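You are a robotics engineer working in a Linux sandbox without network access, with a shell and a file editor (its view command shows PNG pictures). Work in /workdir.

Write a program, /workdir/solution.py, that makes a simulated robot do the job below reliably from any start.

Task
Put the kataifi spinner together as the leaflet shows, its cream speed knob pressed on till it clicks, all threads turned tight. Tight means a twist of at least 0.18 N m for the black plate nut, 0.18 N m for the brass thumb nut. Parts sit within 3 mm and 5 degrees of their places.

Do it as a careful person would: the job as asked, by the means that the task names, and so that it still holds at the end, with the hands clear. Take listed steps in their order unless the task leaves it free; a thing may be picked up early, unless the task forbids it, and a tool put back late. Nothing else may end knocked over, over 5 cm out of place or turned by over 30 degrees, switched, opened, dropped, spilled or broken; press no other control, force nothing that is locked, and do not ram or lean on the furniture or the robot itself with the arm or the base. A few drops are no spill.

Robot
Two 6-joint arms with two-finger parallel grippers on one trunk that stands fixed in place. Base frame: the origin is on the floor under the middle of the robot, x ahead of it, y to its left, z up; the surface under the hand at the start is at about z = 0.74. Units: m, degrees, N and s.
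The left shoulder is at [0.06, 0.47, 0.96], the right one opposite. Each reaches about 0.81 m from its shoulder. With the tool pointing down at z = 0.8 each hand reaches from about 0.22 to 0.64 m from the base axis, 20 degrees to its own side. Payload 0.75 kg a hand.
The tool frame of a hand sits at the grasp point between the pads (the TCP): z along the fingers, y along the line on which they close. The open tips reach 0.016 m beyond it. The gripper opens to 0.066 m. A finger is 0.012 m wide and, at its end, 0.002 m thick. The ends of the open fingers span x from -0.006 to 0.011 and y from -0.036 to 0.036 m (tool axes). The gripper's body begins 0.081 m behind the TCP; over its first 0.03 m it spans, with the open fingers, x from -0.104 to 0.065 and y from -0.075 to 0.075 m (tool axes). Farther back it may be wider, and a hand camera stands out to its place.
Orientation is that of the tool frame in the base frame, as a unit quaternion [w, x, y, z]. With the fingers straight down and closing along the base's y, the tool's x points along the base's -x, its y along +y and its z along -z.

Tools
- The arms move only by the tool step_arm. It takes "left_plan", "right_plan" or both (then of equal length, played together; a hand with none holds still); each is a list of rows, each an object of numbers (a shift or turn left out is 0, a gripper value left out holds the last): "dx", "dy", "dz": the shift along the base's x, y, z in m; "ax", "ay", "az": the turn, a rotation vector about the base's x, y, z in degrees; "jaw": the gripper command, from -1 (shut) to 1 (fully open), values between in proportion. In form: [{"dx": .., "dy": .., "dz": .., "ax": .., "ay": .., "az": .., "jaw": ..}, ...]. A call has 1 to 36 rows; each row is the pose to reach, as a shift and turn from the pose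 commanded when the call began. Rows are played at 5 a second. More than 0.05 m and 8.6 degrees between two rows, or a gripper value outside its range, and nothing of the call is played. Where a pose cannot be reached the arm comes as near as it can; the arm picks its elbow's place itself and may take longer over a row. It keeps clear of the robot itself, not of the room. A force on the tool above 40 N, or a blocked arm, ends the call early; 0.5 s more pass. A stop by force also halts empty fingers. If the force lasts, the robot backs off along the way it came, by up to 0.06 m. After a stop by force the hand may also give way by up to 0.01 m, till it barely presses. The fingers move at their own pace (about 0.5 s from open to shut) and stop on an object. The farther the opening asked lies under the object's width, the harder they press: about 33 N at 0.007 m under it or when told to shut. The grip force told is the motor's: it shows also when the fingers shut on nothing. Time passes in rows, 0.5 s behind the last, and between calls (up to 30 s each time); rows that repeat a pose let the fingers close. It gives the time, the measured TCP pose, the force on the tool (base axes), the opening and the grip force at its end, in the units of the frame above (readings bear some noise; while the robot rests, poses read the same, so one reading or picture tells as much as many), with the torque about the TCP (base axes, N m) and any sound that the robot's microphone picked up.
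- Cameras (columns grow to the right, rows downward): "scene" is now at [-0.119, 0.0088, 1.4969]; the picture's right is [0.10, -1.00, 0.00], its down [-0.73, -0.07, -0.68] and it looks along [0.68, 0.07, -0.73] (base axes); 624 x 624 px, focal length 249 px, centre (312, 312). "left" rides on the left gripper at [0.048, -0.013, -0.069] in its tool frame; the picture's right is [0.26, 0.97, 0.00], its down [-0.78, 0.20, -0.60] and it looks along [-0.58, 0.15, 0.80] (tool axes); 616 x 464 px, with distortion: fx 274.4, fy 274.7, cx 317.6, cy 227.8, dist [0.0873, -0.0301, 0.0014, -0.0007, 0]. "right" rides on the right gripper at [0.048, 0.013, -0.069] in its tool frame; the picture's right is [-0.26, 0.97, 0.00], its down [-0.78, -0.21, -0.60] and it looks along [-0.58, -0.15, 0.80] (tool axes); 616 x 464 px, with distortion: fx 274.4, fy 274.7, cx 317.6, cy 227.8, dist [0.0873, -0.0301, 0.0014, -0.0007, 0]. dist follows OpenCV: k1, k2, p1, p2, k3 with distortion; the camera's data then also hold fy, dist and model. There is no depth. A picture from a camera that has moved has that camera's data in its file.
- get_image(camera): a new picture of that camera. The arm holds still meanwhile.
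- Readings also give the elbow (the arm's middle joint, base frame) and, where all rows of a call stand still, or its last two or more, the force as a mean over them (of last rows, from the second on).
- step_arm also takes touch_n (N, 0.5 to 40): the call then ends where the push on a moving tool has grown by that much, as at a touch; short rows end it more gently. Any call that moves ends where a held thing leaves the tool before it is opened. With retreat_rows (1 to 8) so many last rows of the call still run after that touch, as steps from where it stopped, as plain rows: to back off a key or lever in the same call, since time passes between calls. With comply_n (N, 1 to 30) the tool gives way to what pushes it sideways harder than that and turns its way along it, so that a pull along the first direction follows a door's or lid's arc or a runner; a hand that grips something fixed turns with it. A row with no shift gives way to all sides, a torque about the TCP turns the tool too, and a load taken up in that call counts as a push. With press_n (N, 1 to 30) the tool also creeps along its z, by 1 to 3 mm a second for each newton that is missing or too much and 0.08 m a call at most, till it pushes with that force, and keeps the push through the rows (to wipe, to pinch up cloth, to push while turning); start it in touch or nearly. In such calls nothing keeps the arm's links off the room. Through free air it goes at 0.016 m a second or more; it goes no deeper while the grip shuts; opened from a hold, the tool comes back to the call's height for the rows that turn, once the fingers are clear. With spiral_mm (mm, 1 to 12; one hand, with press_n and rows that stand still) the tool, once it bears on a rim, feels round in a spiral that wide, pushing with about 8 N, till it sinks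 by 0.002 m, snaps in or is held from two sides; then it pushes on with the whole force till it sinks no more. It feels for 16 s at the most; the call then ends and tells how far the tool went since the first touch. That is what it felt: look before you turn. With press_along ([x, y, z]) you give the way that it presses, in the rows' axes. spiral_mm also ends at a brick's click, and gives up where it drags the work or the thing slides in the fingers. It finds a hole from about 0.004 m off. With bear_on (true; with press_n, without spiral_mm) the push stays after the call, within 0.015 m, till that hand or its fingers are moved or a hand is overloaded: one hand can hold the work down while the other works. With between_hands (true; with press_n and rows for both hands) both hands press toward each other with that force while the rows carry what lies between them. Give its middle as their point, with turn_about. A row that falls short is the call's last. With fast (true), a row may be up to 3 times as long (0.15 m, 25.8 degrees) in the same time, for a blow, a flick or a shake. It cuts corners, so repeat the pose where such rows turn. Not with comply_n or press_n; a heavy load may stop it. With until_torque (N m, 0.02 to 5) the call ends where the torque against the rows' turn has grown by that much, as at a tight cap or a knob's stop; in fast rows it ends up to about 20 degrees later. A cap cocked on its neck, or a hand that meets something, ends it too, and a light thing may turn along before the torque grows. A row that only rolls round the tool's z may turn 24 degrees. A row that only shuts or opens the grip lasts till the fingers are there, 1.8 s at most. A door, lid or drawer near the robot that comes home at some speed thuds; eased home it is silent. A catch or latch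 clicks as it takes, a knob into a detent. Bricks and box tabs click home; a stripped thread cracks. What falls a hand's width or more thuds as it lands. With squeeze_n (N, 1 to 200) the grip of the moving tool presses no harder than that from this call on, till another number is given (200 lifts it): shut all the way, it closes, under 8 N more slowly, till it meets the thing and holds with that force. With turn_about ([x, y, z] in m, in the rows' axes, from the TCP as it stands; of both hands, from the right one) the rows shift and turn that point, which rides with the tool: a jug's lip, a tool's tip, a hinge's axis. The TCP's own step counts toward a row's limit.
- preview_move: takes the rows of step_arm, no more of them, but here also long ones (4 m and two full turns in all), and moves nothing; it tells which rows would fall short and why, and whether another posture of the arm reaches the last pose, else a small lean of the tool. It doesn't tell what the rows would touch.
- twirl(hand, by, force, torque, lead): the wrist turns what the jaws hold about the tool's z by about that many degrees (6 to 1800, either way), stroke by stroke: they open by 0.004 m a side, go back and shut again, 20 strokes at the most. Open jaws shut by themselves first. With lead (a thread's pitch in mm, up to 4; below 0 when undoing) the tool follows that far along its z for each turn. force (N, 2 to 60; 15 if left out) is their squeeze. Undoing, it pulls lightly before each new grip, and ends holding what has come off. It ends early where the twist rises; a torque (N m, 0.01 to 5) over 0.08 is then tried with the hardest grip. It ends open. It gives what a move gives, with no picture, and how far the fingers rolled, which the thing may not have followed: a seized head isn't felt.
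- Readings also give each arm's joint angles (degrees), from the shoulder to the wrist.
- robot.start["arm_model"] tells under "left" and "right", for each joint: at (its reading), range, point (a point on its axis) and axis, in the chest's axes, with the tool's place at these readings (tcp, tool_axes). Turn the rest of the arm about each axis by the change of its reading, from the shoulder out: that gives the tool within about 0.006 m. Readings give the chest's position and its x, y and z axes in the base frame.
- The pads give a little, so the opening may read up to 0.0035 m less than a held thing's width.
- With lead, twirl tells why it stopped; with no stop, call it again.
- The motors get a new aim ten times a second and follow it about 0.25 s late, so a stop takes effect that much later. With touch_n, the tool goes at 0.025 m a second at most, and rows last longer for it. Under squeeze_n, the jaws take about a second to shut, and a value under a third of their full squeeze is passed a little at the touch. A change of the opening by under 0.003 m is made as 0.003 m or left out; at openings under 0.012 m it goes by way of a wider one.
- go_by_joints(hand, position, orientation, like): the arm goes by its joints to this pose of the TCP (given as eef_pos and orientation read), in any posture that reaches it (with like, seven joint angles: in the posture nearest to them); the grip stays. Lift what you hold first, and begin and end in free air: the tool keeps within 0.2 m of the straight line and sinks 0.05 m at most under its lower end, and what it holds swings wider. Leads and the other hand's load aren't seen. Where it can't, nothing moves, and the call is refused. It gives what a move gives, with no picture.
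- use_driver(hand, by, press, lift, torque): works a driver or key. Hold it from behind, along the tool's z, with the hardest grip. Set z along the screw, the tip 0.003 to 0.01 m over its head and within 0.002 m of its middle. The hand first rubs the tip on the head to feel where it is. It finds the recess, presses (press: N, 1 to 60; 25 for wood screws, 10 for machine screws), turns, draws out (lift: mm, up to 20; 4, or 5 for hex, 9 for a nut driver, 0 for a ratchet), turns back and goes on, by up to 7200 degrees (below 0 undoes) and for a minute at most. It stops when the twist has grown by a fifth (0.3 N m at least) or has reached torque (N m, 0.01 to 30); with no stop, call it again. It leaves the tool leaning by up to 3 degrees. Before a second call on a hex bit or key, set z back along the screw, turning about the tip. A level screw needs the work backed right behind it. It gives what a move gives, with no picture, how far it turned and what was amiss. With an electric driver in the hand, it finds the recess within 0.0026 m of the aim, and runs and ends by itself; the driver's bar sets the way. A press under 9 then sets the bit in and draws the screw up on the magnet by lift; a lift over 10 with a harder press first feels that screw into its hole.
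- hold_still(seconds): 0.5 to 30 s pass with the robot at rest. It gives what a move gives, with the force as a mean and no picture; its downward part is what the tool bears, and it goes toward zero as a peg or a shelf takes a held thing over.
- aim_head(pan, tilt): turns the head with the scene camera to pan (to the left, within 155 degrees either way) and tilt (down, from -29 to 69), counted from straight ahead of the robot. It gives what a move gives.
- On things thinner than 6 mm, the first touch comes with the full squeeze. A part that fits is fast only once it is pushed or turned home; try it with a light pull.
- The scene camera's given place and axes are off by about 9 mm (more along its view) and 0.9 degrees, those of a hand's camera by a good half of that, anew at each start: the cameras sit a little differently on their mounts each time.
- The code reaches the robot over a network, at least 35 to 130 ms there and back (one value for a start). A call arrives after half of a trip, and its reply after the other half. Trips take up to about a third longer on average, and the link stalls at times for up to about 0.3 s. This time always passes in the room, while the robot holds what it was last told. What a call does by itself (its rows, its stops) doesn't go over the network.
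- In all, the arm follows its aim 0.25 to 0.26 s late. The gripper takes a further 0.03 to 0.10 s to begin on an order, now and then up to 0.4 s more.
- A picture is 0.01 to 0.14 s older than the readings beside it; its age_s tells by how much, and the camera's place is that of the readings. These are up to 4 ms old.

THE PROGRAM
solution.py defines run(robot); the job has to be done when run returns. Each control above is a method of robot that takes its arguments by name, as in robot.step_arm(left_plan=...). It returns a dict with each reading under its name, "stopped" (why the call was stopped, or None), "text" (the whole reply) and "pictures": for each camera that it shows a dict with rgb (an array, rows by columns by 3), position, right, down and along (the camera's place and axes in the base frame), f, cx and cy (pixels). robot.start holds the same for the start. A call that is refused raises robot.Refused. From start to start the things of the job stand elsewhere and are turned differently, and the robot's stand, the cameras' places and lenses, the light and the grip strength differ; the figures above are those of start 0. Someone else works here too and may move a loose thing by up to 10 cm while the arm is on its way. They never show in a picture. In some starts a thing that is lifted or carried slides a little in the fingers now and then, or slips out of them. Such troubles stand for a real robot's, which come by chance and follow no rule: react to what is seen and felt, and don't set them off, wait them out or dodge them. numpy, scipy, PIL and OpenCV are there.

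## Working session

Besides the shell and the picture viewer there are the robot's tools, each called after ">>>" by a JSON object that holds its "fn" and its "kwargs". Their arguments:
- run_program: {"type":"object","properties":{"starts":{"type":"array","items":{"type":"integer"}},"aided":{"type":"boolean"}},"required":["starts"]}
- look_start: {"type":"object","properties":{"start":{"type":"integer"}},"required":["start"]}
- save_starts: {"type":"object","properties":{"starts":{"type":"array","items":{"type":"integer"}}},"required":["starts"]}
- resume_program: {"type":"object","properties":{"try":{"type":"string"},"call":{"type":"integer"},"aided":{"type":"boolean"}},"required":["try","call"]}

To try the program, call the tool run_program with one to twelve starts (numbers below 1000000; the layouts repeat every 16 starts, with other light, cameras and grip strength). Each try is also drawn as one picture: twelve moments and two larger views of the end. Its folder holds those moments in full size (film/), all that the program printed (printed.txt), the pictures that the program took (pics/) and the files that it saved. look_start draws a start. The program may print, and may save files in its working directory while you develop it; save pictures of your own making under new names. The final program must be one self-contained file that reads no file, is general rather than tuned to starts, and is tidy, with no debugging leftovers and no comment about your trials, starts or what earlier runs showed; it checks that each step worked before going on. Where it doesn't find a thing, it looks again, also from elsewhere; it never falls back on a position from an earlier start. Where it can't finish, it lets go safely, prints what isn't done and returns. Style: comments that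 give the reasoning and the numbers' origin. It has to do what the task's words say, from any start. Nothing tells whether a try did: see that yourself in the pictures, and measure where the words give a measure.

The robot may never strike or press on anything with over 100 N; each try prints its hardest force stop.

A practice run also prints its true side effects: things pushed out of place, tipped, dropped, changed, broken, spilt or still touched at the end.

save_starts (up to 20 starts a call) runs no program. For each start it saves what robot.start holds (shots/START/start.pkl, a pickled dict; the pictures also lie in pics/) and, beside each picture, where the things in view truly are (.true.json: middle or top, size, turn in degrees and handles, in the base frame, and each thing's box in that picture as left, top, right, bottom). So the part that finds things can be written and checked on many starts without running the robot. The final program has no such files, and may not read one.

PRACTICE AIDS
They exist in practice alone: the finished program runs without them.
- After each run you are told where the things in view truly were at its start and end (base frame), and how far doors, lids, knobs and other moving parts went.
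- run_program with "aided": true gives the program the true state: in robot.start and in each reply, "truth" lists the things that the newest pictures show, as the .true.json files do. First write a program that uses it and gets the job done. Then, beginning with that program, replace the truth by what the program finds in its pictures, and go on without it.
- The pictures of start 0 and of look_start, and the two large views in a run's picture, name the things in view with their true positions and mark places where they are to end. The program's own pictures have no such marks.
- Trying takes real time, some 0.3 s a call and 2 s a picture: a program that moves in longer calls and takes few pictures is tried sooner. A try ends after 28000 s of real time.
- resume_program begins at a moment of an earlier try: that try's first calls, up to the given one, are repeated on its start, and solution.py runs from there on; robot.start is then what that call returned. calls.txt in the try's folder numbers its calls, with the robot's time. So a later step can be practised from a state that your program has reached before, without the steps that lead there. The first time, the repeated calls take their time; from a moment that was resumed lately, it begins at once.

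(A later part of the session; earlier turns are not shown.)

>>> {"fn": "run_program", "kwargs": {"starts": [50,51,52,53,55,56,57,58,59,61,62,63], "aided": true}}

```text
start 50: the program ran to its end; ended at 2288 s after 1310 calls; force stops 1, the hardest at 40 N; side effects: none; picture: runs/025_start50/film.png
truly, at the start (base frame, m): spinner base middle [0.505, 0.1, 0.815], turned -90.0 degrees; black drive hub middle [0.349, 0.382, 0.747], turned 36.0 degrees; copper hot plate middle [0.576, 0.459, 0.751], turned -83.0 degrees; spacer sleeve middle [0.358, 0.544, 0.771], turned 164.0 degrees; spacer sleeve middle [0.394, 0.458, 0.771], turned -107.0 degrees; brass nozzle middle [0.362, 0.294, 0.745], turned 146.0 degrees; brass nozzle middle [0.437, 0.311, 0.746], turned -106.0 degrees; brass nozzle middle [0.318, -0.225, 0.746], turned 127.0 degrees; brass nozzle middle [0.324, -0.04, 0.746], turned 127.0 degrees; brass nozzle middle [0.293, 0.166, 0.745], turned 1.0 degrees; brass nozzle middle [0.275, 0.05, 0.745], turned -98.0 degrees; nozzle bar middle [0.49, -0.12, 0.745], turned 2.0 degrees; white batter hopper middle [0.54, -0.203, 0.768], turned 0.0 degrees; hopper lid middle [0.523, -0.289, 0.754], turned -4.0 degrees; black plate nut middle [0.378, 0.605, 0.749], turned -128.0 degrees; brass thumb nut middle [0.329, -0.399, 0.752], turned 102.0 degrees
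truly, at the end (base frame, m): spinner base middle [0.504, 0.1, 0.815], turned -90.0 degrees; copper hot plate middle [0.505, 0.1, 0.815], turned -90.0 degrees; spacer sleeve middle [0.504, 0.239, 0.821], turned 114.0 degrees; spacer sleeve middle [0.505, -0.04, 0.821], turned -74.0 degrees; nozzle bar middle [0.505, 0.099, 0.857], turned 90.0 degrees; white batter hopper middle [0.504, 0.101, 0.89], turned 90.0 degrees; hopper lid middle [0.504, 0.102, 0.926], turned 90.0 degrees; black plate nut middle [0.504, 0.1, 0.835], turned -108.0 degrees; brass thumb nut middle [0.505, 0.24, 0.888], turned -7.0 degrees; brass thumb nut middle [0.504, -0.04, 0.888], turned 175.0 degrees; cream speed knob middle [0.432, -0.025, 0.802], turned -103.0 degrees; baklava middle [0.432, -0.53, 0.759], turned -86.0 degrees; oblong sweet dish middle [0.47, -0.53, 0.745], turned -90.0 degrees; honey cookie middle [0.508, -0.53, 0.759], turned -93.0 degrees
TROUBLE the plate nut is not where it was 
TROUBLE stopped in row 25 (left hand): the force on the tool passed its limit at 40 N (the readings are from after the stop); the commanded pose is now the measured one 
Done: the spinner is put together.
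cpu 91 pictures 173

start 51: the program ran to its end; ended at 2103 s after 1234 calls; force stops 0; side effects: none; picture: runs/025_start51/film.png
truly, at the start (base frame, m): spinner base middle [0.527, -0.105, 0.815], turned -87.0 degrees; black drive hub middle [0.323, 0.102, 0.747], turned -71.0 degrees; copper hot plate middle [0.531, 0.204, 0.751], turned -86.0 degrees; spacer sleeve middle [0.345, 0.333, 0.771], turned 178.0 degrees; spacer sleeve middle [0.304, 0.355, 0.771], turned -99.0 degrees; brass nozzle middle [0.351, 0.239, 0.745], turned -3.0 degrees; brass nozzle middle [0.3, -0.04, 0.746], turned 6.0 degrees; brass nozzle middle [0.301, 0.044, 0.746], turned 126.0 degrees; brass nozzle middle [0.286, -0.141, 0.745], turned -95.0 degrees; brass nozzle middle [0.298, -0.331, 0.745], turned -71.0 degrees; brass nozzle middle [0.311, -0.244, 0.746], turned -73.0 degrees; nozzle bar middle [0.495, -0.325, 0.745], turned 0.0 degrees; white batter hopper middle [0.613, -0.391, 0.768], turned 1.0 degrees; hopper lid middle [0.631, -0.563, 0.754], turned -37.0 degrees; black plate nut middle [0.299, 0.174, 0.749], turned 100.0 degrees; brass thumb nut middle [0.349, -0.61, 0.752], turned -86.0 degrees
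truly, at the end (base frame, m): spinner base middle [0.527, -0.105, 0.815], turned -87.0 degrees; copper hot plate middle [0.527, -0.105, 0.815], turned -86.0 degrees; spacer sleeve middle [0.534, -0.244, 0.821], turned -129.0 degrees; spacer sleeve middle [0.52, 0.035, 0.821], turned -49.0 degrees; nozzle bar middle [0.528, -0.106, 0.857], turned 93.0 degrees; white batter hopper middle [0.528, -0.105, 0.89], turned 93.0 degrees; hopper lid middle [0.527, -0.106, 0.926], turned 93.0 degrees; black plate nut middle [0.527, -0.105, 0.835], turned 14.0 degrees; brass thumb nut middle [0.52, 0.034, 0.888], turned 36.0 degrees; brass thumb nut middle [0.534, -0.245, 0.888], turned -179.0 degrees; cream speed knob middle [0.461, -0.234, 0.802], turned 99.0 degrees; baklava middle [0.432, -0.73, 0.759], turned -86.0 degrees; baked kataifi shrimp middle [0.478, 0.708, 0.758], turned -94.0 degrees; oblong sweet dish middle [0.47, -0.73, 0.745], turned -90.0 degrees; honey cookie middle [0.508, -0.73, 0.759], turned -93.0 degrees; baked kataifi shrimp middle [0.534, 0.708, 0.758], turned -87.0 degrees
Done: the spinner is put together.
cpu 79 pictures 161

start 52: the program ran to its end; ended at 4662 s after 2235 calls; force stops 0; side effects: none; picture: runs/025_start52/film.png
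truly, at the start (base frame, m): spinner base middle [0.524, 0.031, 0.815], turned -96.0 degrees; black drive hub middle [0.306, 0.181, 0.747], turned 140.0 degrees; copper hot plate middle [0.569, 0.379, 0.751], turned -71.0 degrees; spacer sleeve middle [0.366, 0.197, 0.771], turned 53.0 degrees; spacer sleeve middle [0.323, 0.498, 0.771], turned -111.0 degrees; brass nozzle middle [0.379, 0.063, 0.745], turned -155.0 degrees; brass nozzle middle [0.281, 0.021, 0.745], turned 141.0 degrees; brass nozzle middle [0.289, -0.282, 0.746], turned -98.0 degrees; brass nozzle middle [0.286, -0.079, 0.746], turned -107.0 degrees; brass nozzle middle [0.32, 0.265, 0.746], turned -48.0 degrees; brass nozzle middle [0.377, -0.103, 0.746], turned 6.0 degrees; nozzle bar middle [0.495, -0.225, 0.745], turned 0.0 degrees; white batter hopper middle [0.563, -0.317, 0.768], turned -1.0 degrees; hopper lid middle [0.478, -0.419, 0.754], turned 13.0 degrees; black plate nut middle [0.397, 0.39, 0.749], turned -123.0 degrees; brass thumb nut middle [0.34, -0.383, 0.752], turned 89.0 degrees
truly, at the end (base frame, m): spinner base middle [0.523, 0.031, 0.815], turned -96.0 degrees; copper hot plate middle [0.524, 0.031, 0.815], turned 174.0 degrees; spacer sleeve middle [0.539, 0.17, 0.821], turned 176.0 degrees; spacer sleeve middle [0.509, -0.108, 0.821], turned -54.0 degrees; nozzle bar middle [0.524, 0.031, 0.857], turned 84.0 degrees; white batter hopper middle [0.524, 0.032, 0.89], turned 84.0 degrees; hopper lid middle [0.524, 0.032, 0.926], turned 83.0 degrees; brass thumb nut middle [0.509, -0.108, 0.888], turned 170.0 degrees; brass thumb nut middle [0.538, 0.17, 0.888], turned -95.0 degrees; cream speed knob middle [0.439, -0.085, 0.802], turned -46.0 degrees; baklava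 middle [0.432, -0.63, 0.759], turned -86.0 degrees; oblong sweet dish middle [0.47, -0.63, 0.745], turned -90.0 degrees; honey cookie middle [0.508, -0.63, 0.759], turned -93.0 degrees; baked kataifi shrimp middle [0.478, 0.808, 0.758], turned -94.0 degrees
TROUBLE the thumb nut is not yet down and tight 
TROUBLE the thumb nut is not yet down and tight 
TROUBLE the thumb nut is not yet down and tight 
TROUBLE the thumb nut is not yet down and tight 
TROUBLE the thumb nut is not yet down and tight 
TROUBLE the thumb nut is not yet down and tight 
TROUBLE the lid does not go into its place 
Done: the spinner is put together.
cpu 103 pictures 191

start 53: the program ran to its end; ended at 2247 s after 1273 calls; force stops 0; side effects: none; picture: runs/025_start53/film.png
truly, at the start (base frame, m): spinner base middle [0.48, -0.021, 0.815], turned 86.0 degrees; black drive hub middle [0.296, 0.182, 0.747], turned -111.0 degrees; copper hot plate middle [0.553, 0.318, 0.751], turned 56.0 degrees; spacer sleeve middle [0.304, 0.363, 0.771], turned -85.0 degrees; spacer sleeve middle [0.374, 0.309, 0.771], turned -141.0 degrees; brass nozzle middle [0.335, -0.126, 0.745], turned -165.0 degrees; brass nozzle middle [0.318, -0.175, 0.746], turned 86.0 degrees; brass nozzle middle [0.259, 0.113, 0.746], turned 131.0 degrees; brass nozzle middle [0.364, -0.009, 0.745], turned 175.0 degrees; brass nozzle middle [0.334, 0.025, 0.745], turned 133.0 degrees; brass nozzle middle [0.249, -0.002, 0.746], turned 176.0 degrees; nozzle bar middle [0.445, -0.275, 0.745], turned 0.0 degrees; white batter hopper middle [0.464, -0.34, 0.768], turned 2.0 degrees; hopper lid middle [0.48, -0.479, 0.754], turned 171.0 degrees; black plate nut middle [0.262, 0.293, 0.749],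 turned -60.0 degrees; brass thumb nut middle [0.315, -0.437, 0.752], turned -124.0 degrees
truly, at the end (base frame, m): spinner base middle [0.48, -0.021, 0.815], turned 86.0 degrees; copper hot plate middle [0.479, -0.02, 0.815], turned -3.0 degrees; spacer sleeve middle [0.471, -0.16, 0.821], turned 7.0 degrees; spacer sleeve middle [0.489, 0.119, 0.821], turned -10.0 degrees; nozzle bar middle [0.479, -0.021, 0.857], turned 86.0 degrees; white batter hopper middle [0.479, -0.022, 0.89], turned 86.0 degrees; hopper lid middle [0.479, -0.021, 0.926], turned 86.0 degrees; black plate nut middle [0.48, -0.021, 0.835], turned 145.0 degrees; brass thumb nut middle [0.47, -0.161, 0.888], turned 18.0 degrees; brass thumb nut middle [0.489, 0.119, 0.888], turned 36.0 degrees; cream speed knob middle [0.56, 0.099, 0.802], turned -19.0 degrees; baklava middle [0.382, -0.68, 0.759], turned -86.0 degrees; oblong sweet dish middle [0.42, -0.68, 0.745], turned -90.0 degrees; honey cookie middle [0.458, -0.68, 0.759], turned -93.0 degrees; baked kataifi shrimp middle [0.428, 0.758, 0.758], turned -94.0 degrees; baked kataifi shrimp middle [0.484, 0.758, 0.758], turned -87.0 degrees
TROUBLE the nozzle lay too near the base 
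Done: the spinner is put together.
cpu 144 pictures 177

start 55: the program ran to its end; ended at 2339 s after 1329 calls; force stops 0; side effects: none; picture: runs/025_start55/film.png
truly, at the start (base frame, m): spinner base middle [0.51, -0.124, 0.815], turned -90.0 degrees; black drive hub middle [0.372, 0.126, 0.747], turned -56.0 degrees; copper hot plate middle [0.566, 0.262, 0.751], turned -70.0 degrees; spacer sleeve middle [0.374, 0.312, 0.771], turned -118.0 degrees; spacer sleeve middle [0.378, 0.402, 0.771], turned -127.0 degrees; brass nozzle middle [0.393, 0.045, 0.746], turned 129.0 degrees; brass nozzle middle [0.295, 0.155, 0.746], turned 83.0 degrees; brass nozzle middle [0.293, 0.084, 0.746], turned -123.0 degrees; brass nozzle middle [0.374, -0.187, 0.746], turned 174.0 degrees; brass nozzle middle [0.284, -0.021, 0.745], turned 104.0 degrees; brass nozzle middle [0.32, -0.403, 0.746], turned 116.0 degrees; nozzle bar middle [0.495, -0.325, 0.745], turned 0.0 degrees; white batter hopper middle [0.519, -0.392, 0.768], turned 1.0 degrees; hopper lid middle [0.564, -0.551, 0.754], turned 83.0 degrees; black plate nut middle [0.337, 0.217, 0.749], turned -100.0 degrees; brass thumb nut middle [0.479, -0.478, 0.752], turned -36.0 degrees
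truly, at the end (base frame, m): spinner base middle [0.51, -0.124, 0.815], turned -90.0 degrees; copper hot plate middle [0.51, -0.123, 0.815], turned 0.0 degrees; spacer sleeve middle [0.511, -0.264, 0.821], turned -33.0 degrees; spacer sleeve middle [0.509, 0.016, 0.821], turned -69.0 degrees; nozzle bar middle [0.51, -0.125, 0.857], turned 90.0 degrees; white batter hopper middle [0.51, -0.124, 0.89], turned 90.0 degrees; hopper lid middle [0.51, -0.124, 0.926], turned -90.0 degrees; brass thumb nut middle [0.51, -0.264, 0.888], turned -151.0 degrees; brass thumb nut middle [0.509, 0.016, 0.888], turned 109.0 degrees; cream speed knob middle [0.438, -0.249, 0.802], turned 120.0 degrees; baklava middle [0.432, -0.73, 0.759], turned -86.0 degrees; baked kataifi shrimp middle [0.478, 0.708, 0.758], turned -94.0 degrees; oblong sweet dish middle [0.47, -0.73, 0.745], turned -90.0 degrees; honey cookie middle [0.508, -0.73, 0.759], turned -93.0 degrees; baked kataifi shrimp middle [0.534, 0.708, 0.758], turned -87.0 degrees; baked kataifi shrimp middle [0.476, 0.804, 0.758], turned -85.0 degrees
TROUBLE the bar lay too near the base 
Done: the spinner is put together.
cpu 120 pictures 179

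start 56: the program ran to its end; ended at 1785 s after 1232 calls; force stops 0; side effects: ks nozzle on the floor; picture: runs/025_start56/film.png
truly, at the start (base frame, m): spinner base middle [0.507, 0.074, 0.815], turned -89.0 degrees; black drive hub middle [0.435, 0.38, 0.747], turned -68.0 degrees; copper hot plate middle [0.637, 0.469, 0.751], turned -168.0 degrees; spacer sleeve middle [0.437, 0.516, 0.771], turned 5.0 degrees; spacer sleeve middle [0.348, 0.501, 0.771], turned 66.0 degrees; brass nozzle middle [0.285, 0.464, 0.746], turned 78.0 degrees; brass nozzle middle [0.352, 0.212, 0.746], turned 56.0 degrees; brass nozzle middle [0.454, 0.278, 0.746], turned -74.0 degrees; brass nozzle middle [0.644, 0.275, 0.745], turned 91.0 degrees; brass nozzle middle [0.294, 0.281, 0.745], turned 115.0 degrees; nozzle bar middle [0.495, -0.125, 0.745], turned 0.0 degrees; white batter hopper middle [0.515, -0.207, 0.768], turned -5.0 degrees; hopper lid middle [0.523, -0.296, 0.754], turned -1.0 degrees; black plate nut middle [0.303, 0.345, 0.749], turned 109.0 degrees; brass thumb nut middle [0.301, -0.162, 0.752], turned 150.0 degrees; brass thumb nut middle [0.591, -0.382, 0.752], turned -132.0 degrees
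truly, at the end (base frame, m): spinner base middle [0.507, 0.074, 0.815], turned -89.0 degrees; copper hot plate middle [0.507, 0.074, 0.815], turned -178.0 degrees; spacer sleeve middle [0.503, 0.214, 0.821], turned 16.0 degrees; spacer sleeve middle [0.511, -0.066, 0.821], turned 104.0 degrees; brass nozzle middle [0.285, 0.464, 0.746], turned 78.0 degrees; brass nozzle middle [0.454, 0.278, 0.746], turned -74.0 degrees; brass nozzle middle [0.644, 0.275, 0.745], turned 91.0 degrees; brass nozzle middle [0.294, 0.281, 0.745], turned 115.0 degrees; brass nozzle middle [0.298, 0.131, 0.768], turned -175.0 degrees; nozzle bar middle [0.393, 0.047, 0.76], turned 92.0 degrees; white batter hopper middle [0.53, -0.425, 0.768], turned -13.0 degrees; hopper lid middle [0.523, -0.296, 0.754], turned -1.0 degrees; black plate nut middle [0.507, 0.074, 0.835], turned -172.0 degrees; brass thumb nut middle [0.33, -0.486, 0.752], turned -21.0 degrees; brass thumb nut middle [0.591, -0.382, 0.752], turned -132.0 degrees; cream speed knob middle [0.35, -0.287, 0.75], turned 75.0 degrees
TROUBLE the bar lay too near the base 
TROUBLE stopped in row 5 (left hand): the held thing left the tool; the commanded pose is now the measured one 
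TROUBLE cannot find the bar 
TROUBLE cannot find the bar 
TROUBLE cannot find the bar 
Not done: bar, nozzle, hopper, thumb nut, lid, knob (cannot find the bar).
cpu 106 pictures 318

start 57: the program ran to its end; ended at 3091 s after 1839 calls; force stops 0; side effects: none; picture: runs/025_start57/film.png
truly, at the start (base frame, m): spinner base middle [0.529, 0.081, 0.815], turned -88.0 degrees; black drive hub middle [0.611, 0.306, 0.747], turned -32.0 degrees; copper hot plate middle [0.546, 0.478, 0.751], turned 84.0 degrees; spacer sleeve middle [0.34, 0.471, 0.771], turned -111.0 degrees; spacer sleeve middle [0.528, 0.276, 0.771], turned -23.0 degrees; brass nozzle middle [0.345, 0.539, 0.745], turned 86.0 degrees; brass nozzle middle [0.292, 0.308, 0.746], turned -163.0 degrees; brass nozzle middle [0.355, 0.279, 0.746], turned 45.0 degrees; brass nozzle middle [0.378, 0.081, 0.745], turned -163.0 degrees; brass nozzle middle [0.27, 0.168, 0.745], turned -66.0 degrees; brass nozzle middle [0.441, 0.328, 0.746], turned -52.0 degrees; nozzle bar middle [0.473, -0.132, 0.745], turned -2.0 degrees; white batter hopper middle [0.51, -0.201, 0.768], turned 1.0 degrees; hopper lid middle [0.391, -0.36, 0.754], turned 138.0 degrees; black plate nut middle [0.385, 0.411, 0.749], turned -117.0 degrees; brass thumb nut middle [0.314, -0.22, 0.752], turned -173.0 degrees
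truly, at the end (base frame, m): spinner base middle [0.528, 0.079, 0.815], turned -88.0 degrees; copper hot plate middle [0.529, 0.079, 0.815], turned 92.0 degrees; spacer sleeve middle [0.524, 0.219, 0.821], turned -73.0 degrees; spacer sleeve middle [0.533, -0.061, 0.821], turned -17.0 degrees; nozzle bar middle [0.529, 0.079, 0.857], turned 92.0 degrees; white batter hopper middle [0.529, 0.079, 0.89], turned 92.0 degrees; hopper lid middle [0.529, 0.078, 0.926], turned 92.0 degrees; black plate nut middle [0.528, 0.079, 0.835], turned 114.0 degrees; brass thumb nut middle [0.533, -0.061, 0.888], turned -108.0 degrees; brass thumb nut middle [0.523, 0.219, 0.888], turned -53.0 degrees; cream speed knob middle [0.461, -0.048, 0.802], turned -67.0 degrees; baklava middle [0.432, -0.53, 0.759], turned -86.0 degrees; oblong sweet dish middle [0.47, -0.53, 0.745], turned -90.0 degrees; honey cookie middle [0.508, -0.53, 0.759], turned -93.0 degrees
TROUBLE the hub is not where it was 
TROUBLE stopped in row 6 (left hand): the held thing left the tool; the commanded pose is now the measured one 
TROUBLE stopped in row 1 (right hand): the held thing left the tool; the commanded pose is now the measured one 
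TROUBLE the nozzle is not on its seat 
TROUBLE found no clear way 
TROUBLE the thumb nut is not yet down and tight 
TROUBLE the thumb nut is not yet down and tight 
Done: the spinner is put together.
cpu 115 pictures 256

start 58: the program ran to its end; ended at 2151 s after 1210 calls; force stops 0; side effects: none; picture: runs/025_start58/film.png
truly, at the start (base frame, m): spinner base middle [0.517, 0.005, 0.815], turned -88.0 degrees; black drive hub middle [0.329, 0.188, 0.747], turned -94.0 degrees; copper hot plate middle [0.571, 0.349, 0.751], turned -173.0 degrees; spacer sleeve middle [0.317, 0.433, 0.771], turned -178.0 degrees; spacer sleeve middle [0.38, 0.251, 0.771], turned -109.0 degrees; brass nozzle middle [0.383, 0.192, 0.746], turned 180.0 degrees; brass nozzle middle [0.364, 0.379, 0.746], turned -21.0 degrees; brass nozzle middle [0.339, -0.16, 0.746], turned 52.0 degrees; brass nozzle middle [0.292, 0.123, 0.745], turned 121.0 degrees; brass nozzle middle [0.373, -0.022, 0.745], turned -14.0 degrees; brass nozzle middle [0.288, -0.084, 0.746], turned -171.0 degrees; nozzle bar middle [0.495, -0.225, 0.745], turned 0.0 degrees; white batter hopper middle [0.594, -0.303, 0.768], turned 2.0 degrees; hopper lid middle [0.526, -0.45, 0.754], turned -50.0 degrees; black plate nut middle [0.327, 0.282, 0.749], turned -71.0 degrees; brass thumb nut middle [0.386, -0.323, 0.752], turned -55.0 degrees
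truly, at the end (base frame, m): spinner base middle [0.517, 0.005, 0.815], turned -88.0 degrees; copper hot plate middle [0.517, 0.005, 0.815], turned 92.0 degrees; spacer sleeve middle [0.522, -0.134, 0.821], turned -82.0 degrees; spacer sleeve middle [0.512, 0.145, 0.821], turned 30.0 degrees; brass nozzle middle [0.515, 0.093, 0.852], turned 86.0 degrees; nozzle bar middle [0.517, 0.006, 0.857], turned 92.0 degrees; white batter hopper middle [0.517, 0.005, 0.89], turned 92.0 degrees; hopper lid middle [0.516, 0.004, 0.926], turned 92.0 degrees; brass thumb nut middle [0.512, 0.145, 0.888], turned 117.0 degrees; brass thumb nut middle [0.522, -0.134, 0.888], turned 31.0 degrees; cream speed knob middle [0.449, -0.122, 0.802], turned 28.0 degrees; baklava middle [0.432, -0.63, 0.759], turned -86.0 degrees; oblong sweet dish middle [0.47, -0.63, 0.745], turned -90.0 degrees; honey cookie middle [0.508, -0.63, 0.759], turned -93.0 degrees; baked kataifi shrimp middle [0.478, 0.808, 0.758], turned -94.0 degrees
Done: the spinner is put together.
cpu 83 pictures 162

start 59: the program ran to its end; ended at 2282 s after 1224 calls; force stops 0; side effects: none; picture: runs/025_start59/film.png
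truly, at the start (base frame, m): spinner base middle [0.528, -0.111, 0.815], turned -92.0 degrees; black drive hub middle [0.337, 0.098, 0.747], turned -133.0 degrees; copper hot plate middle [0.588, 0.275, 0.751], turned -131.0 degrees; spacer sleeve middle [0.3, 0.375, 0.771], turned 117.0 degrees; spacer sleeve middle [0.351, 0.202, 0.771], turned -161.0 degrees; brass nozzle middle [0.374, -0.09, 0.746], turned 176.0 degrees; brass nozzle middle [0.282, -0.307, 0.746], turned -34.0 degrees; brass nozzle middle [0.289, -0.169, 0.746], turned 162.0 degrees; brass nozzle middle [0.342, 0.04, 0.745], turned -87.0 degrees; brass nozzle middle [0.379, -0.142, 0.746], turned -4.0 degrees; brass nozzle middle [0.293, -0.359, 0.746], turned 78.0 degrees; nozzle bar middle [0.495, -0.325, 0.745], turned 0.0 degrees; white batter hopper middle [0.51, -0.42, 0.768], turned -1.0 degrees; hopper lid middle [0.489, -0.495, 0.754], turned -2.0 degrees; black plate nut middle [0.395, 0.255, 0.749], turned 88.0 degrees; brass thumb nut middle [0.518, -0.563, 0.752], turned 143.0 degrees
truly, at the end (base frame, m): spinner base middle [0.528, -0.112, 0.815], turned -92.0 degrees; copper hot plate middle [0.528, -0.112, 0.815], turned 178.0 degrees; spacer sleeve middle [0.524, -0.252, 0.821], turned 130.0 degrees; spacer sleeve middle [0.533, 0.028, 0.821], turned -61.0 degrees; brass nozzle middle [0.53, -0.076, 0.852], turned 96.0 degrees; nozzle bar middle [0.528, -0.111, 0.857], turned 88.0 degrees; white batter hopper middle [0.528, -0.113, 0.89], turned 88.0 degrees; hopper lid middle [0.528, -0.112, 0.926], turned -92.0 degrees; brass thumb nut middle [0.523, -0.252, 0.888], turned 128.0 degrees; brass thumb nut middle [0.532, 0.028, 0.888], turned -112.0 degrees; cream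 speed knob middle [0.452, -0.234, 0.802], turned 132.0 degrees; baklava middle [0.432, -0.73, 0.759], turned -86.0 degrees; baked kataifi shrimp middle [0.478, 0.708, 0.758], turned -94.0 degrees; oblong sweet dish middle [0.47, -0.73, 0.745], turned -90.0 degrees; honey cookie middle [0.508, -0.73, 0.759], turned -93.0 degrees; baked kataifi shrimp middle [0.534, 0.708, 0.758], turned -87.0 degrees
Done: the spinner is put together.
cpu 113 pictures 163

start 61: the program ran to its end; ended at 1978 s after 1116 calls; force stops 0; side effects: none; picture: runs/025_start61/film.png
truly, at the start (base frame, m): spinner base middle [0.471, -0.05, 0.815], turned -88.0 degrees; black drive hub middle [0.407, 0.261, 0.747], turned -82.0 degrees; copper hot plate middle [0.576, 0.305, 0.751], turned -96.0 degrees; spacer sleeve middle [0.264, 0.325, 0.771], turned -154.0 degrees; spacer sleeve middle [0.361, 0.361, 0.771], turned -41.0 degrees; brass nozzle middle [0.606, 0.152, 0.745], turned -69.0 degrees; brass nozzle middle [0.321, 0.199, 0.746], turned 136.0 degrees; brass nozzle middle [0.267, 0.26, 0.746], turned -149.0 degrees; brass nozzle middle [0.266, 0.101, 0.746], turned 70.0 degrees; brass nozzle middle [0.327, -0.056, 0.746], turned 24.0 degrees; brass nozzle middle [0.237, -0.137, 0.745], turned -29.0 degrees; nozzle bar middle [0.414, -0.267, 0.745], turned -1.0 degrees; white batter hopper middle [0.496, -0.366, 0.768], turned -8.0 degrees; hopper lid middle [0.546, -0.534, 0.754], turned 13.0 degrees; black plate nut middle [0.294, 0.406, 0.749], turned 33.0 degrees; brass thumb nut middle [0.27, -0.374, 0.752], turned -50.0 degrees
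truly, at the end (base frame, m): spinner base middle [0.47, -0.051, 0.815], turned -88.0 degrees; copper hot plate middle [0.47, -0.051, 0.815], turned 177.0 degrees; spacer sleeve middle [0.465, 0.089, 0.821], turned -55.0 degrees; spacer sleeve middle [0.477, -0.19, 0.821], turned -124.0 degrees; brass nozzle middle [0.468, 0.035, 0.852], turned 4.0 degrees; nozzle bar middle [0.471, -0.051, 0.857], turned 92.0 degrees; white batter hopper middle [0.47, -0.051, 0.89], turned 92.0 degrees; hopper lid middle [0.471, -0.051, 0.926], turned 92.0 degrees; black plate nut middle [0.47, -0.051, 0.835], turned 44.0 degrees; brass thumb nut middle [0.477, -0.19, 0.888], turned -160.0 degrees; brass thumb nut middle [0.464, 0.089, 0.888], turned -172.0 degrees; cream speed knob middle [0.404, -0.178, 0.802], turned -41.0 degrees; baklava middle [0.382, -0.68, 0.759], turned -86.0 degrees; oblong sweet dish middle [0.42, -0.68, 0.745], turned -90.0 degrees; honey cookie middle [0.458, -0.68, 0.759], turned -93.0 degrees; baked kataifi shrimp middle [0.428, 0.758, 0.758], turned -94.0 degrees
TROUBLE the plate nut did not come between the fingers 
Done: the spinner is put together.
cpu 79 pictures 155

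start 62: the program ran to its end; ended at 3251 s after 1849 calls; force stops 0; side effects: none; picture: runs/025_start62/film.png
truly, at the start (base frame, m): spinner base middle [0.505, 0.05, 0.815], turned -90.0 degrees; black drive hub middle [0.383, 0.297, 0.747], turned -13.0 degrees; copper hot plate middle [0.538, 0.39, 0.751], turned -85.0 degrees; spacer sleeve middle [0.357, 0.406, 0.771], turned -164.0 degrees; spacer sleeve middle [0.344, 0.209, 0.771], turned 161.0 degrees; brass nozzle middle [0.374, -0.106, 0.746], turned 156.0 degrees; brass nozzle middle [0.405, -0.133, 0.746], turned 99.0 degrees; brass nozzle middle [0.29, 0.043, 0.746], turned 10.0 degrees; brass nozzle middle [0.363, 0.146, 0.768], turned 75.0 degrees; brass nozzle middle [0.309, 0.367, 0.745], turned 89.0 degrees; brass nozzle middle [0.366, -0.002, 0.746], turned 179.0 degrees; nozzle bar middle [0.495, -0.175, 0.745], turned 0.0 degrees; white batter hopper middle [0.515, -0.26, 0.768], turned 0.0 degrees; hopper lid middle [0.554, -0.386, 0.754], turned -30.0 degrees; black plate nut middle [0.384, 0.499, 0.749], turned 164.0 degrees; brass thumb nut middle [0.303, -0.105, 0.752], turned -74.0 degrees
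truly, at the end (base frame, m): 
TROUBLE stopped in row 5 (left hand): the held thing left the tool; the commanded pose is now the measured one 
TROUBLE stopped in row 12 (right hand): the held thing left the tool; the commanded pose is now the measured one 
TROUBLE stopped in row 4 (left hand): the held thing left the tool; the commanded pose is now the measured one 
TROUBLE the nozzle is not where it was 
TROUBLE stopped in row 5 (left hand): the held thing left the tool; the commanded pose is now the measured one 
TROUBLE stopped in row 8 (left hand): the held thing left the tool; the commanded pose is now the measured one 
TROUBLE the thumb nut does not go into its place 
TROUBLE the thumb nut does not go into its place 
TROUBLE the thumb nut does not go into its place 
TROUBLE the thumb nut does not go into its place 
TROUBLE the thumb nut does not go into its place 
TROUBLE the thumb nut does not go into its place 
TROUBLE the thumb nut does not go into its place 
TROUBLE the thumb nut does not go into its place 
TROUBLE the thumb nut does not go into its place 
Not done: thumb nut, lid, knob (the thumb nut does not go into its place).
cpu 173 pictures 329

start 63: the program ran to its end; ended at 2167 s after 1253 calls; force stops 0; side effects: none; picture: runs/025_start63/film.png
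truly, at the start (base frame, m): spinner base middle [0.532, 0.004, 0.815], turned 91.0 degrees; black drive hub middle [0.39, 0.217, 0.747], turned -31.0 degrees; copper hot plate middle [0.586, 0.388, 0.751], turned 150.0 degrees; spacer sleeve middle [0.446, 0.217, 0.771], turned -1.0 degrees; spacer sleeve middle [0.317, 0.33, 0.771], turned -1.0 degrees; brass nozzle middle [0.384, 0.028, 0.745], turned -5.0 degrees; brass nozzle middle [0.385, -0.042, 0.746], turned 8.0 degrees; brass nozzle middle [0.304, -0.288, 0.746], turned 99.0 degrees; brass nozzle middle [0.38, 0.145, 0.745], turned 112.0 degrees; brass nozzle middle [0.303, 0.18, 0.745], turned -89.0 degrees; brass nozzle middle [0.387, -0.395, 0.746], turned 119.0 degrees; nozzle bar middle [0.481, -0.217, 0.745], turned -1.0 degrees; white batter hopper middle [0.56, -0.3, 0.768], turned 6.0 degrees; hopper lid middle [0.609, -0.446, 0.754], turned -167.0 degrees; black plate nut middle [0.309, 0.237, 0.749], turned -59.0 degrees; brass thumb nut middle [0.382, -0.161, 0.752], turned 70.0 degrees
truly, at the end (base frame, m): spinner base middle [0.533, 0.004, 0.815], turned 91.0 degrees; copper hot plate middle [0.533, 0.004, 0.815], turned 93.0 degrees; spacer sleeve middle [0.537, -0.136, 0.821], turned 120.0 degrees; spacer sleeve middle [0.529, 0.144, 0.821], turned 110.0 degrees; nozzle bar middle [0.533, 0.005, 0.857], turned 92.0 degrees; white batter hopper middle [0.533, 0.005, 0.89], turned 91.0 degrees; hopper lid middle [0.533, 0.006, 0.926], turned -89.0 degrees; black plate nut middle [0.533, 0.004, 0.835], turned -150.0 degrees; brass thumb nut middle [0.529, 0.144, 0.888], turned -163.0 degrees; brass thumb nut middle [0.536, -0.136, 0.888], turned 59.0 degrees; cream speed knob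 middle [0.602, 0.131, 0.802], turned -126.0 degrees; baklava middle [0.432, -0.63, 0.759], turned -86.0 degrees; oblong sweet dish middle [0.47, -0.63, 0.745], turned -90.0 degrees; honey cookie middle [0.508, -0.63, 0.759], turned -93.0 degrees; baked kataifi shrimp middle [0.478, 0.808, 0.758], turned -94.0 degrees
Done: the spinner is put together.
cpu 78 pictures 162
```

```bash
cd /workdir; awk '/TROUBLE the bar lay/{f=1} f{print; n++} n>42{exit}' runs/025_start56/dbg.txt | grep -v racked | cut -c1-190; grep -h "SLIPPED" runs/025_*/dbg.txt
```

```text
TROUBLE the bar lay too near the base 
search ['bar'] [ 0.36 -0.27] [0.64 0.01] 8
== after bar call 636 t 977.3 view 135
choose bar 12.3 ('right', 'bar', 'aside')
   confirm 135 (0.99, 148, array([ 0.1, -0.2,  0.3, -0. ,  0.1,  0.1]))
pick bar right 6.2 lean 20 cam high [  42.   45.   83.  -21.   38. -125.] 44
   confirm 136 (0.83, 96, array([-0.4,  0.5,  0.2,  0. ,  0.2,  0. ]))
   closed 0.0396 30.7 [ 0.4  0.6  0.8 -0.2  0.2  0.3]
   in hand 137 0.72 51 [ 0.5  0.1 -0.1  0.2  0.1  0.5]
   in hand 138 0.83 59 [ 0.   0.  -0.1 -0.1 -0.2 -0.1]
== over bar call 664 t 1032.2 view 139
      at [-0.4  1.3  0.5  0.3  0.2  0.2] [-7.4, -12.3, 0.1]
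   in hand 139 0.69 49 [-0.1 -0.   0.1  0.1  0.2  0.1]
      at [-0.4  1.3  0.4  0.5 -0.1  0.1] [-7.4, -12.3, 0.1]
== after bar call 667 t 1034.5 view 140
choose bar 1.8 ('left', 'bar', 'direct')
   confirm 140 (0.98, 105, array([ 0.8, -0.3,  0.3, -0. , -0. ,  0.1]))
pick bar left 1.7 lean 25 cam low [-51.  33. 100. -30.  30.  61.] 56
   confirm 141 (0.93, 91, array([-0.7,  0.7,  0.2, -0.1, -0.2, -0. ]))
   closed 0.0396 31.2 [-0.4  0.8 -0.3 -0.2 -0.1 -0.1]
   in hand 142 0.91 86 [ 0.5  0.1 -0.9  0.   0.2 -0. ]
   >> 685 1062.1 step_arm heard: thud, thud | stopped in row 5 (left hand): the held thing left the tool; the commanded pose is now the measured one
== trouble call 685 t 1062.1 view 143
TROUBLE stopped in row 5 (left hand): the held thing left the tool; the commanded pose is now the measured one 
   SLIPPED bar 0.0 [0.41 0.05 0.9 ]
search ['bar'] [ 0.27 -0.09] [0.55 0.19] 8
   recheck [144, 145, 146, 147, 148, 149, 150, 151, 152, 153, 154, 156] nozzle 0.0 147
   LOST nozzle [0.36 0.21 0.75]
search ['bar', 'nozzle'] [ 0.23 -0.51] [0.71 0.65] 4
== after bar call 778 t 1163.7 view 173
   base 173 0.92 74 [ 0.1  0.   0.1 -0.1 -0.   0. ]
   SEAT bar 173 0.2 29 [-0.3 -0.5 11.6  0.   0.4  1.9] TRUE(25,-114,15.0) tilt 90 yaw -179 base [0.507, 0.074],-89.0
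   base 174 0.89 72 [-0.2 -0.8 -0.3 -0.   0.   0. ]
   BASE MOVED
   SEAT bar 174 0.18 22 [24.7 -0.1 29.3 -0.1 -1.1 -1.6] TRUE(25,-114,15.0) tilt 90 yaw -179 base [0.507, 0.074],-89.0
   base 175 0.8 91 [ 0.1  0.6  0.1 -0.1 -0.1 -0. ]
   SEAT bar 175 0.25 40 [-16.    0.5  32.3  -0.7   1.9  -2.3] TRUE(25,-114,15.0) tilt 90 yaw -179 base [0.507, 0.074],-89.0
   LOST bar [0.51 0.07 0.86]
search ['bar', 'nozzle'] [ 0.23 -0.51] [0.71 0.65] 4
search ['bar', 'nozzle'] [ 0.23 -0.51] [0.71 0.65] 8
== trouble call 911 t 1339.6 view 216
TROUBLE cannot find the bar 
   SLIPPED bar 0.0 [0.41 0.05 0.9 ]
   SLIPPED sleeve 0.0 [0.53 0.28 0.84]
   SLIPPED hopper 0.0 [ 0.52 -0.2   0.84]
   SLIPPED sleeve 0.0 [0.34 0.21 0.84]
   SLIPPED nozzle 0.0 [ 0.34 -0.02  0.81]
   SLIPPED nozzle 0.0 [0.37 0.01 0.84]
   SLIPPED thumb nut 0.0 [ 0.3  -0.1   0.81]
   SLIPPED thumb nut 0.0 [ 0.34 -0.11  0.86]
```

View /workdir/runs/025_start56/film.png

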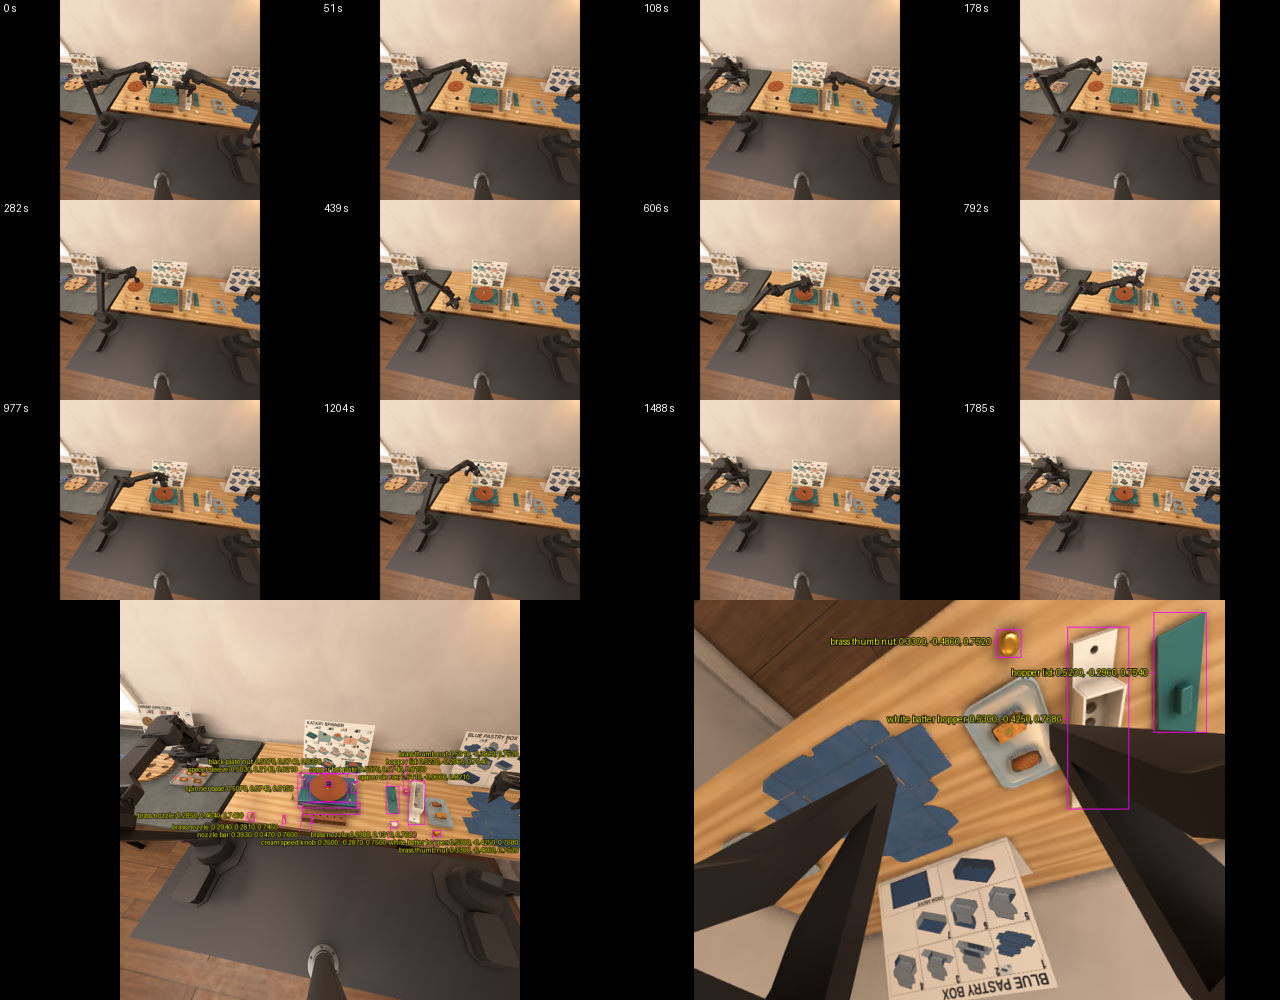

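```bash
cd /workdir; grep -n "SLIPPED\|TROUBLE\|^pick\|^search\|LOST\|farther" runs/025_start62/dbg.txt | sed -n '/SLIPPED nozzle/,$p' | cut -c1-130 | head -48
```

```text
227:   SLIPPED nozzle 0.0 [ 0.34 -0.02  0.81]
228:search ['nozzle'] [ 0.22 -0.16] [0.48 0.12] 8
229:search ['nozzle'] [ 0.22 -0.53] [0.7  0.63] 4
233:pick nozzle left 5.2 lean 19 cam high [ -55.   42.   89.   -8.   31. -136.] 22
239:TROUBLE stopped in row 4 (left hand): the held thing left the tool; the commanded pose is now the measured one 
240:   SLIPPED nozzle 0.0 [0.37 0.01 0.84]
241:search ['nozzle'] [ 0.23 -0.13] [0.51 0.15] 8
245:pick nozzle right 1.6 lean 17 cam high [ 53.  41.  90.  15.  35. 137.] 30
264:pick nozzle left 5.8 lean 21 cam low [-59.  42.  89.  21.  33.   8.] 22
282:pick nozzle right 7.5 lean 19 cam high [35. 44. 84. 24. 53.  8.] 18
299:pick nozzle right 11.3 lean 29 cam high [  56.   35.  108.  -52.   19. -140.] 18
312:   farther 0.9 44 [ 0.4 -1.7  0.5  4.4  0.7 -0.5]
314:TROUBLE the nozzle is not where it was 
317:pick nozzle right 1.3 lean 38 cam high [ 13.  24. 146.  93.  36.  17.] 30
334:pick rack left 0.1 lean 5 cam low [ -5.  32. 102.  -7.  47.  97.] 64
348:pick hopper right 5.5 lean 45 cam high [  35.   31.  116. -106.   25.  -46.] 66
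366:pick thumb nut right 0.1 lean 15 cam low [ 23.  21. 130. -23.  38. 132.] 43
411:pick thumb nut left 1.0 lean 25 cam low [-65.  53.  67. -11.  36.  23.] 43
416:TROUBLE stopped in row 5 (left hand): the held thing left the tool; the commanded pose is now the measured one 
417:   SLIPPED thumb nut 0.0 [ 0.3  -0.1   0.81]
418:search ['thumb nut'] [ 0.22 -0.24] [0.44 0.04] 8
422:pick thumb nut left 1.2 lean 25 cam low [-65.  52.  68. -11.  36.  22.] 43
428:TROUBLE stopped in row 8 (left hand): the held thing left the tool; the commanded pose is now the measured one 
429:   SLIPPED thumb nut 0.0 [ 0.34 -0.11  0.86]
430:search ['thumb nut'] [ 0.22 -0.25] [0.48 0.03] 8
431:search ['thumb nut'] [ 0.22 -0.53] [0.7  0.63] 4
435:pick thumb nut left 1.9 lean 30 cam low [-65.  55.  65. -15.  32.  25.] 43
469:TROUBLE the thumb nut does not go into its place 
479:pick thumb nut left 1.0 lean 35 cam low [-11.  40. 101. -56.  41. 113.] 43
512:TROUBLE the thumb nut does not go into its place 
522:pick thumb nut left 1.0 lean 25 cam low [-15.  38.  99. -38.  43. 103.] 43
557:TROUBLE the thumb nut does not go into its place 
567:pick thumb nut left 0.9 lean 30 cam low [-12.  39.  99. -45.  45. 111.] 43
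599:TROUBLE the thumb nut does not go into its place 
609:pick thumb nut left 0.8 lean 15 cam low [-24.  34. 104.  -5.  27.  10.] 43
641:TROUBLE the thumb nut does not go into its place 
651:pick thumb nut left 1.5 lean 0 cam high [-25.  37.  96.  -1.  47. -85.] 43
683:TROUBLE the thumb nut does not go into its place 
693:pick thumb nut left 0.8 lean 0 cam high [-25.  37.  95.  -1.  48. -85.] 43
725:TROUBLE the thumb nut does not go into its place 
735:pick thumb nut left 1.0 lean 15 cam low [-20.  40.  92. -18.  55. 121.] 43
767:TROUBLE the thumb nut does not go into its place 
777:pick thumb nut left 0.5 lean 15 cam low [-19.  39.  94. -19.  52. 114.] 43
812:TROUBLE the thumb nut does not go into its place 
```

```bash
cd /workdir; grep -n "^tighten\|SEAT thumb\|TROUBLE" runs/025_start52/dbg.txt | cut -c1-150 | head -40; awk '/^tighten thumb/{f=1} f&&/stroke/{print; n++} n>14{exit}' runs/025_start52/dbg.txt | cut -c1-150
```

```text
54:tighten plate nut left 110 lean 35
320:   SEAT thumb nut 131 0.81 25 [-0.4 -0.   8.6  0.5 -0.5 -0. ] TRUE(140,-1,143.0) tilt 0 yaw -52 base [0.524, 0.031],-96.0
321:tighten thumb nut right 120 lean 10
352:   SEAT thumb nut 132 0.84 26 [-0.1 -0.  -0.  -0.2 -0.3 -0. ] TRUE(140,2,136.0) tilt 0 yaw -78 base [0.523, 0.031],-97.0
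354:TROUBLE the thumb nut is not yet down and tight 
356:   SEAT thumb nut 133 0.77 24 [-0.4 -0.6  0.9 -1.  -0.1 -0. ] TRUE(140,2,136.0) tilt 0 yaw -78 base [0.523, 0.031],-97.0
357:tighten thumb nut right 120 lean 10
386:   SEAT thumb nut 134 0.74 23 [-0.4 -0.2  0.4 -0.5 -0.1 -0. ] TRUE(141,-1,136.0) tilt 0 yaw -87 base [0.524, 0.031],-96.0
388:TROUBLE the thumb nut is not yet down and tight 
390:   SEAT thumb nut 135 0.65 20 [-0.5  0.2  0.9 -0.3 -0.1  0. ] TRUE(141,-1,136.0) tilt 0 yaw -87 base [0.524, 0.031],-96.0
391:tighten thumb nut right 120 lean 10
420:   SEAT thumb nut 136 0.87 27 [-1.   0.2  1.2  0.3  0.7  0. ] TRUE(140,-1,136.0) tilt 0 yaw -90 base [0.524, 0.03],-96.0
422:TROUBLE the thumb nut is not yet down and tight 
424:   SEAT thumb nut 137 0.87 27 [-1.1 -0.3  1.3 -0.2  0.6  0. ] TRUE(140,-1,136.0) tilt 0 yaw -90 base [0.524, 0.03],-96.0
425:tighten thumb nut right 120 lean 10
454:   SEAT thumb nut 138 0.71 22 [-1.1 -0.4  1.  -0.4  0.8 -0. ] TRUE(140,-1,136.0) tilt 0 yaw -93 base [0.524, 0.03],-96.0
456:TROUBLE the thumb nut is not yet down and tight 
458:   SEAT thumb nut 139 0.74 23 [-0.7 -0.5  0.4 -0.6  0.3 -0. ] TRUE(140,-1,136.0) tilt 0 yaw -93 base [0.524, 0.03],-96.0
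459:tighten thumb nut right 120 lean 10
485:   SEAT thumb nut 140 0.74 23 [-0.1 -0.1  0.5 -0.3 -0.5 -0. ] TRUE(140,-0,136.0) tilt 0 yaw -95 base [0.524, 0.03],-96.0
515:   SEAT thumb nut 151 0.97 30 [-1.   0.9  8.6  0.8  0.3 -0. ] TRUE(140,-0,136.0) tilt 0 yaw -95 base [0.524, 0.03],-96.0
516:tighten thumb nut left 210 lean 5
535:   SEAT thumb nut 152 0.9 28 [-0.5 -0.   0.4 -0.3  0.2 -0. ] TRUE(140,-0,136.0) tilt 0 yaw -94 base [0.524, 0.03],-96.0
537:TROUBLE the thumb nut is not yet down and tight 
539:   SEAT thumb nut 153 0.94 29 [-0.6  0.4 -0.  -0.1  0.6 -0. ] TRUE(-141,0,136.0) tilt 0 yaw 14 base [0.524, 0.03],-96.0
540:tighten thumb nut left 210 lean 5
567:   SEAT thumb nut 154 0.94 29 [-0.5  0.1 -0.  -0.1  0.1 -0. ] TRUE(140,-0,136.0) tilt 0 yaw -94 base [0.524, 0.031],-96.0
569:TROUBLE the thumb nut is not yet down and tight 
571:   SEAT thumb nut 155 0.9 28 [-0.2  0.1 -0.2  0.2 -0.3  0. ] TRUE(-140,0,136.0) tilt 0 yaw 5 base [0.524, 0.031],-96.0
572:tighten thumb nut left 210 lean 5
595:   SEAT thumb nut 156 1.0 31 [ 0.1 -0.7 -0.4  0.2  0.4  0. ] TRUE(-140,0,136.0) tilt 0 yaw 1 base [0.523, 0.031],-96.0
641:TROUBLE the lid does not go into its place 
      stroke 0 12 [ -2.3  -0.3 -10.2] 0.0258 0.21 False
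      stroke 120 12 [ -0.9   0.5 -10.2] 0.0258 0.2 False
      stroke 240 12 [-1.2  0.2 -8.9] 0.0258 0.22 False
      stroke 360 12 [-1.1  0.3 -8.5] 0.0258 0.18 False
      stroke 480 12 [-1.  -0.2 -8.1] 0.0257 0.2 False
      stroke 600 12 [-0.7  0.1 -8.3] 0.0258 0.19 False
      stroke 720 12 [-0.9 -0.  -7.7] 0.0258 0.19 False
      stroke 840 12 [-0.9  0.3 -6.7] 0.0258 0.22 False
      stroke 960 12 [-0.9 -0.4 -6.9] 0.0257 0.17 False
      stroke 1080 12 [-0.6  0.2 -6. ] 0.0258 0.15 False
      stroke 1200 12 [-0.8  0.2 -5.5] 0.0258 0.2 False
      stroke 1320 12 [-0.2  0.1 -5.3] 0.0258 0.2 False
      stroke 1440 12 [-0.8  0.1 -5. ] 0.0258 0.14 False
      stroke 1560 12 [-0.4  0.2 -4.6] 0.0258 0.18 False
      stroke 1680 12 [-1.1 -0.5 -4.1] 0.0258 0.12 False
```

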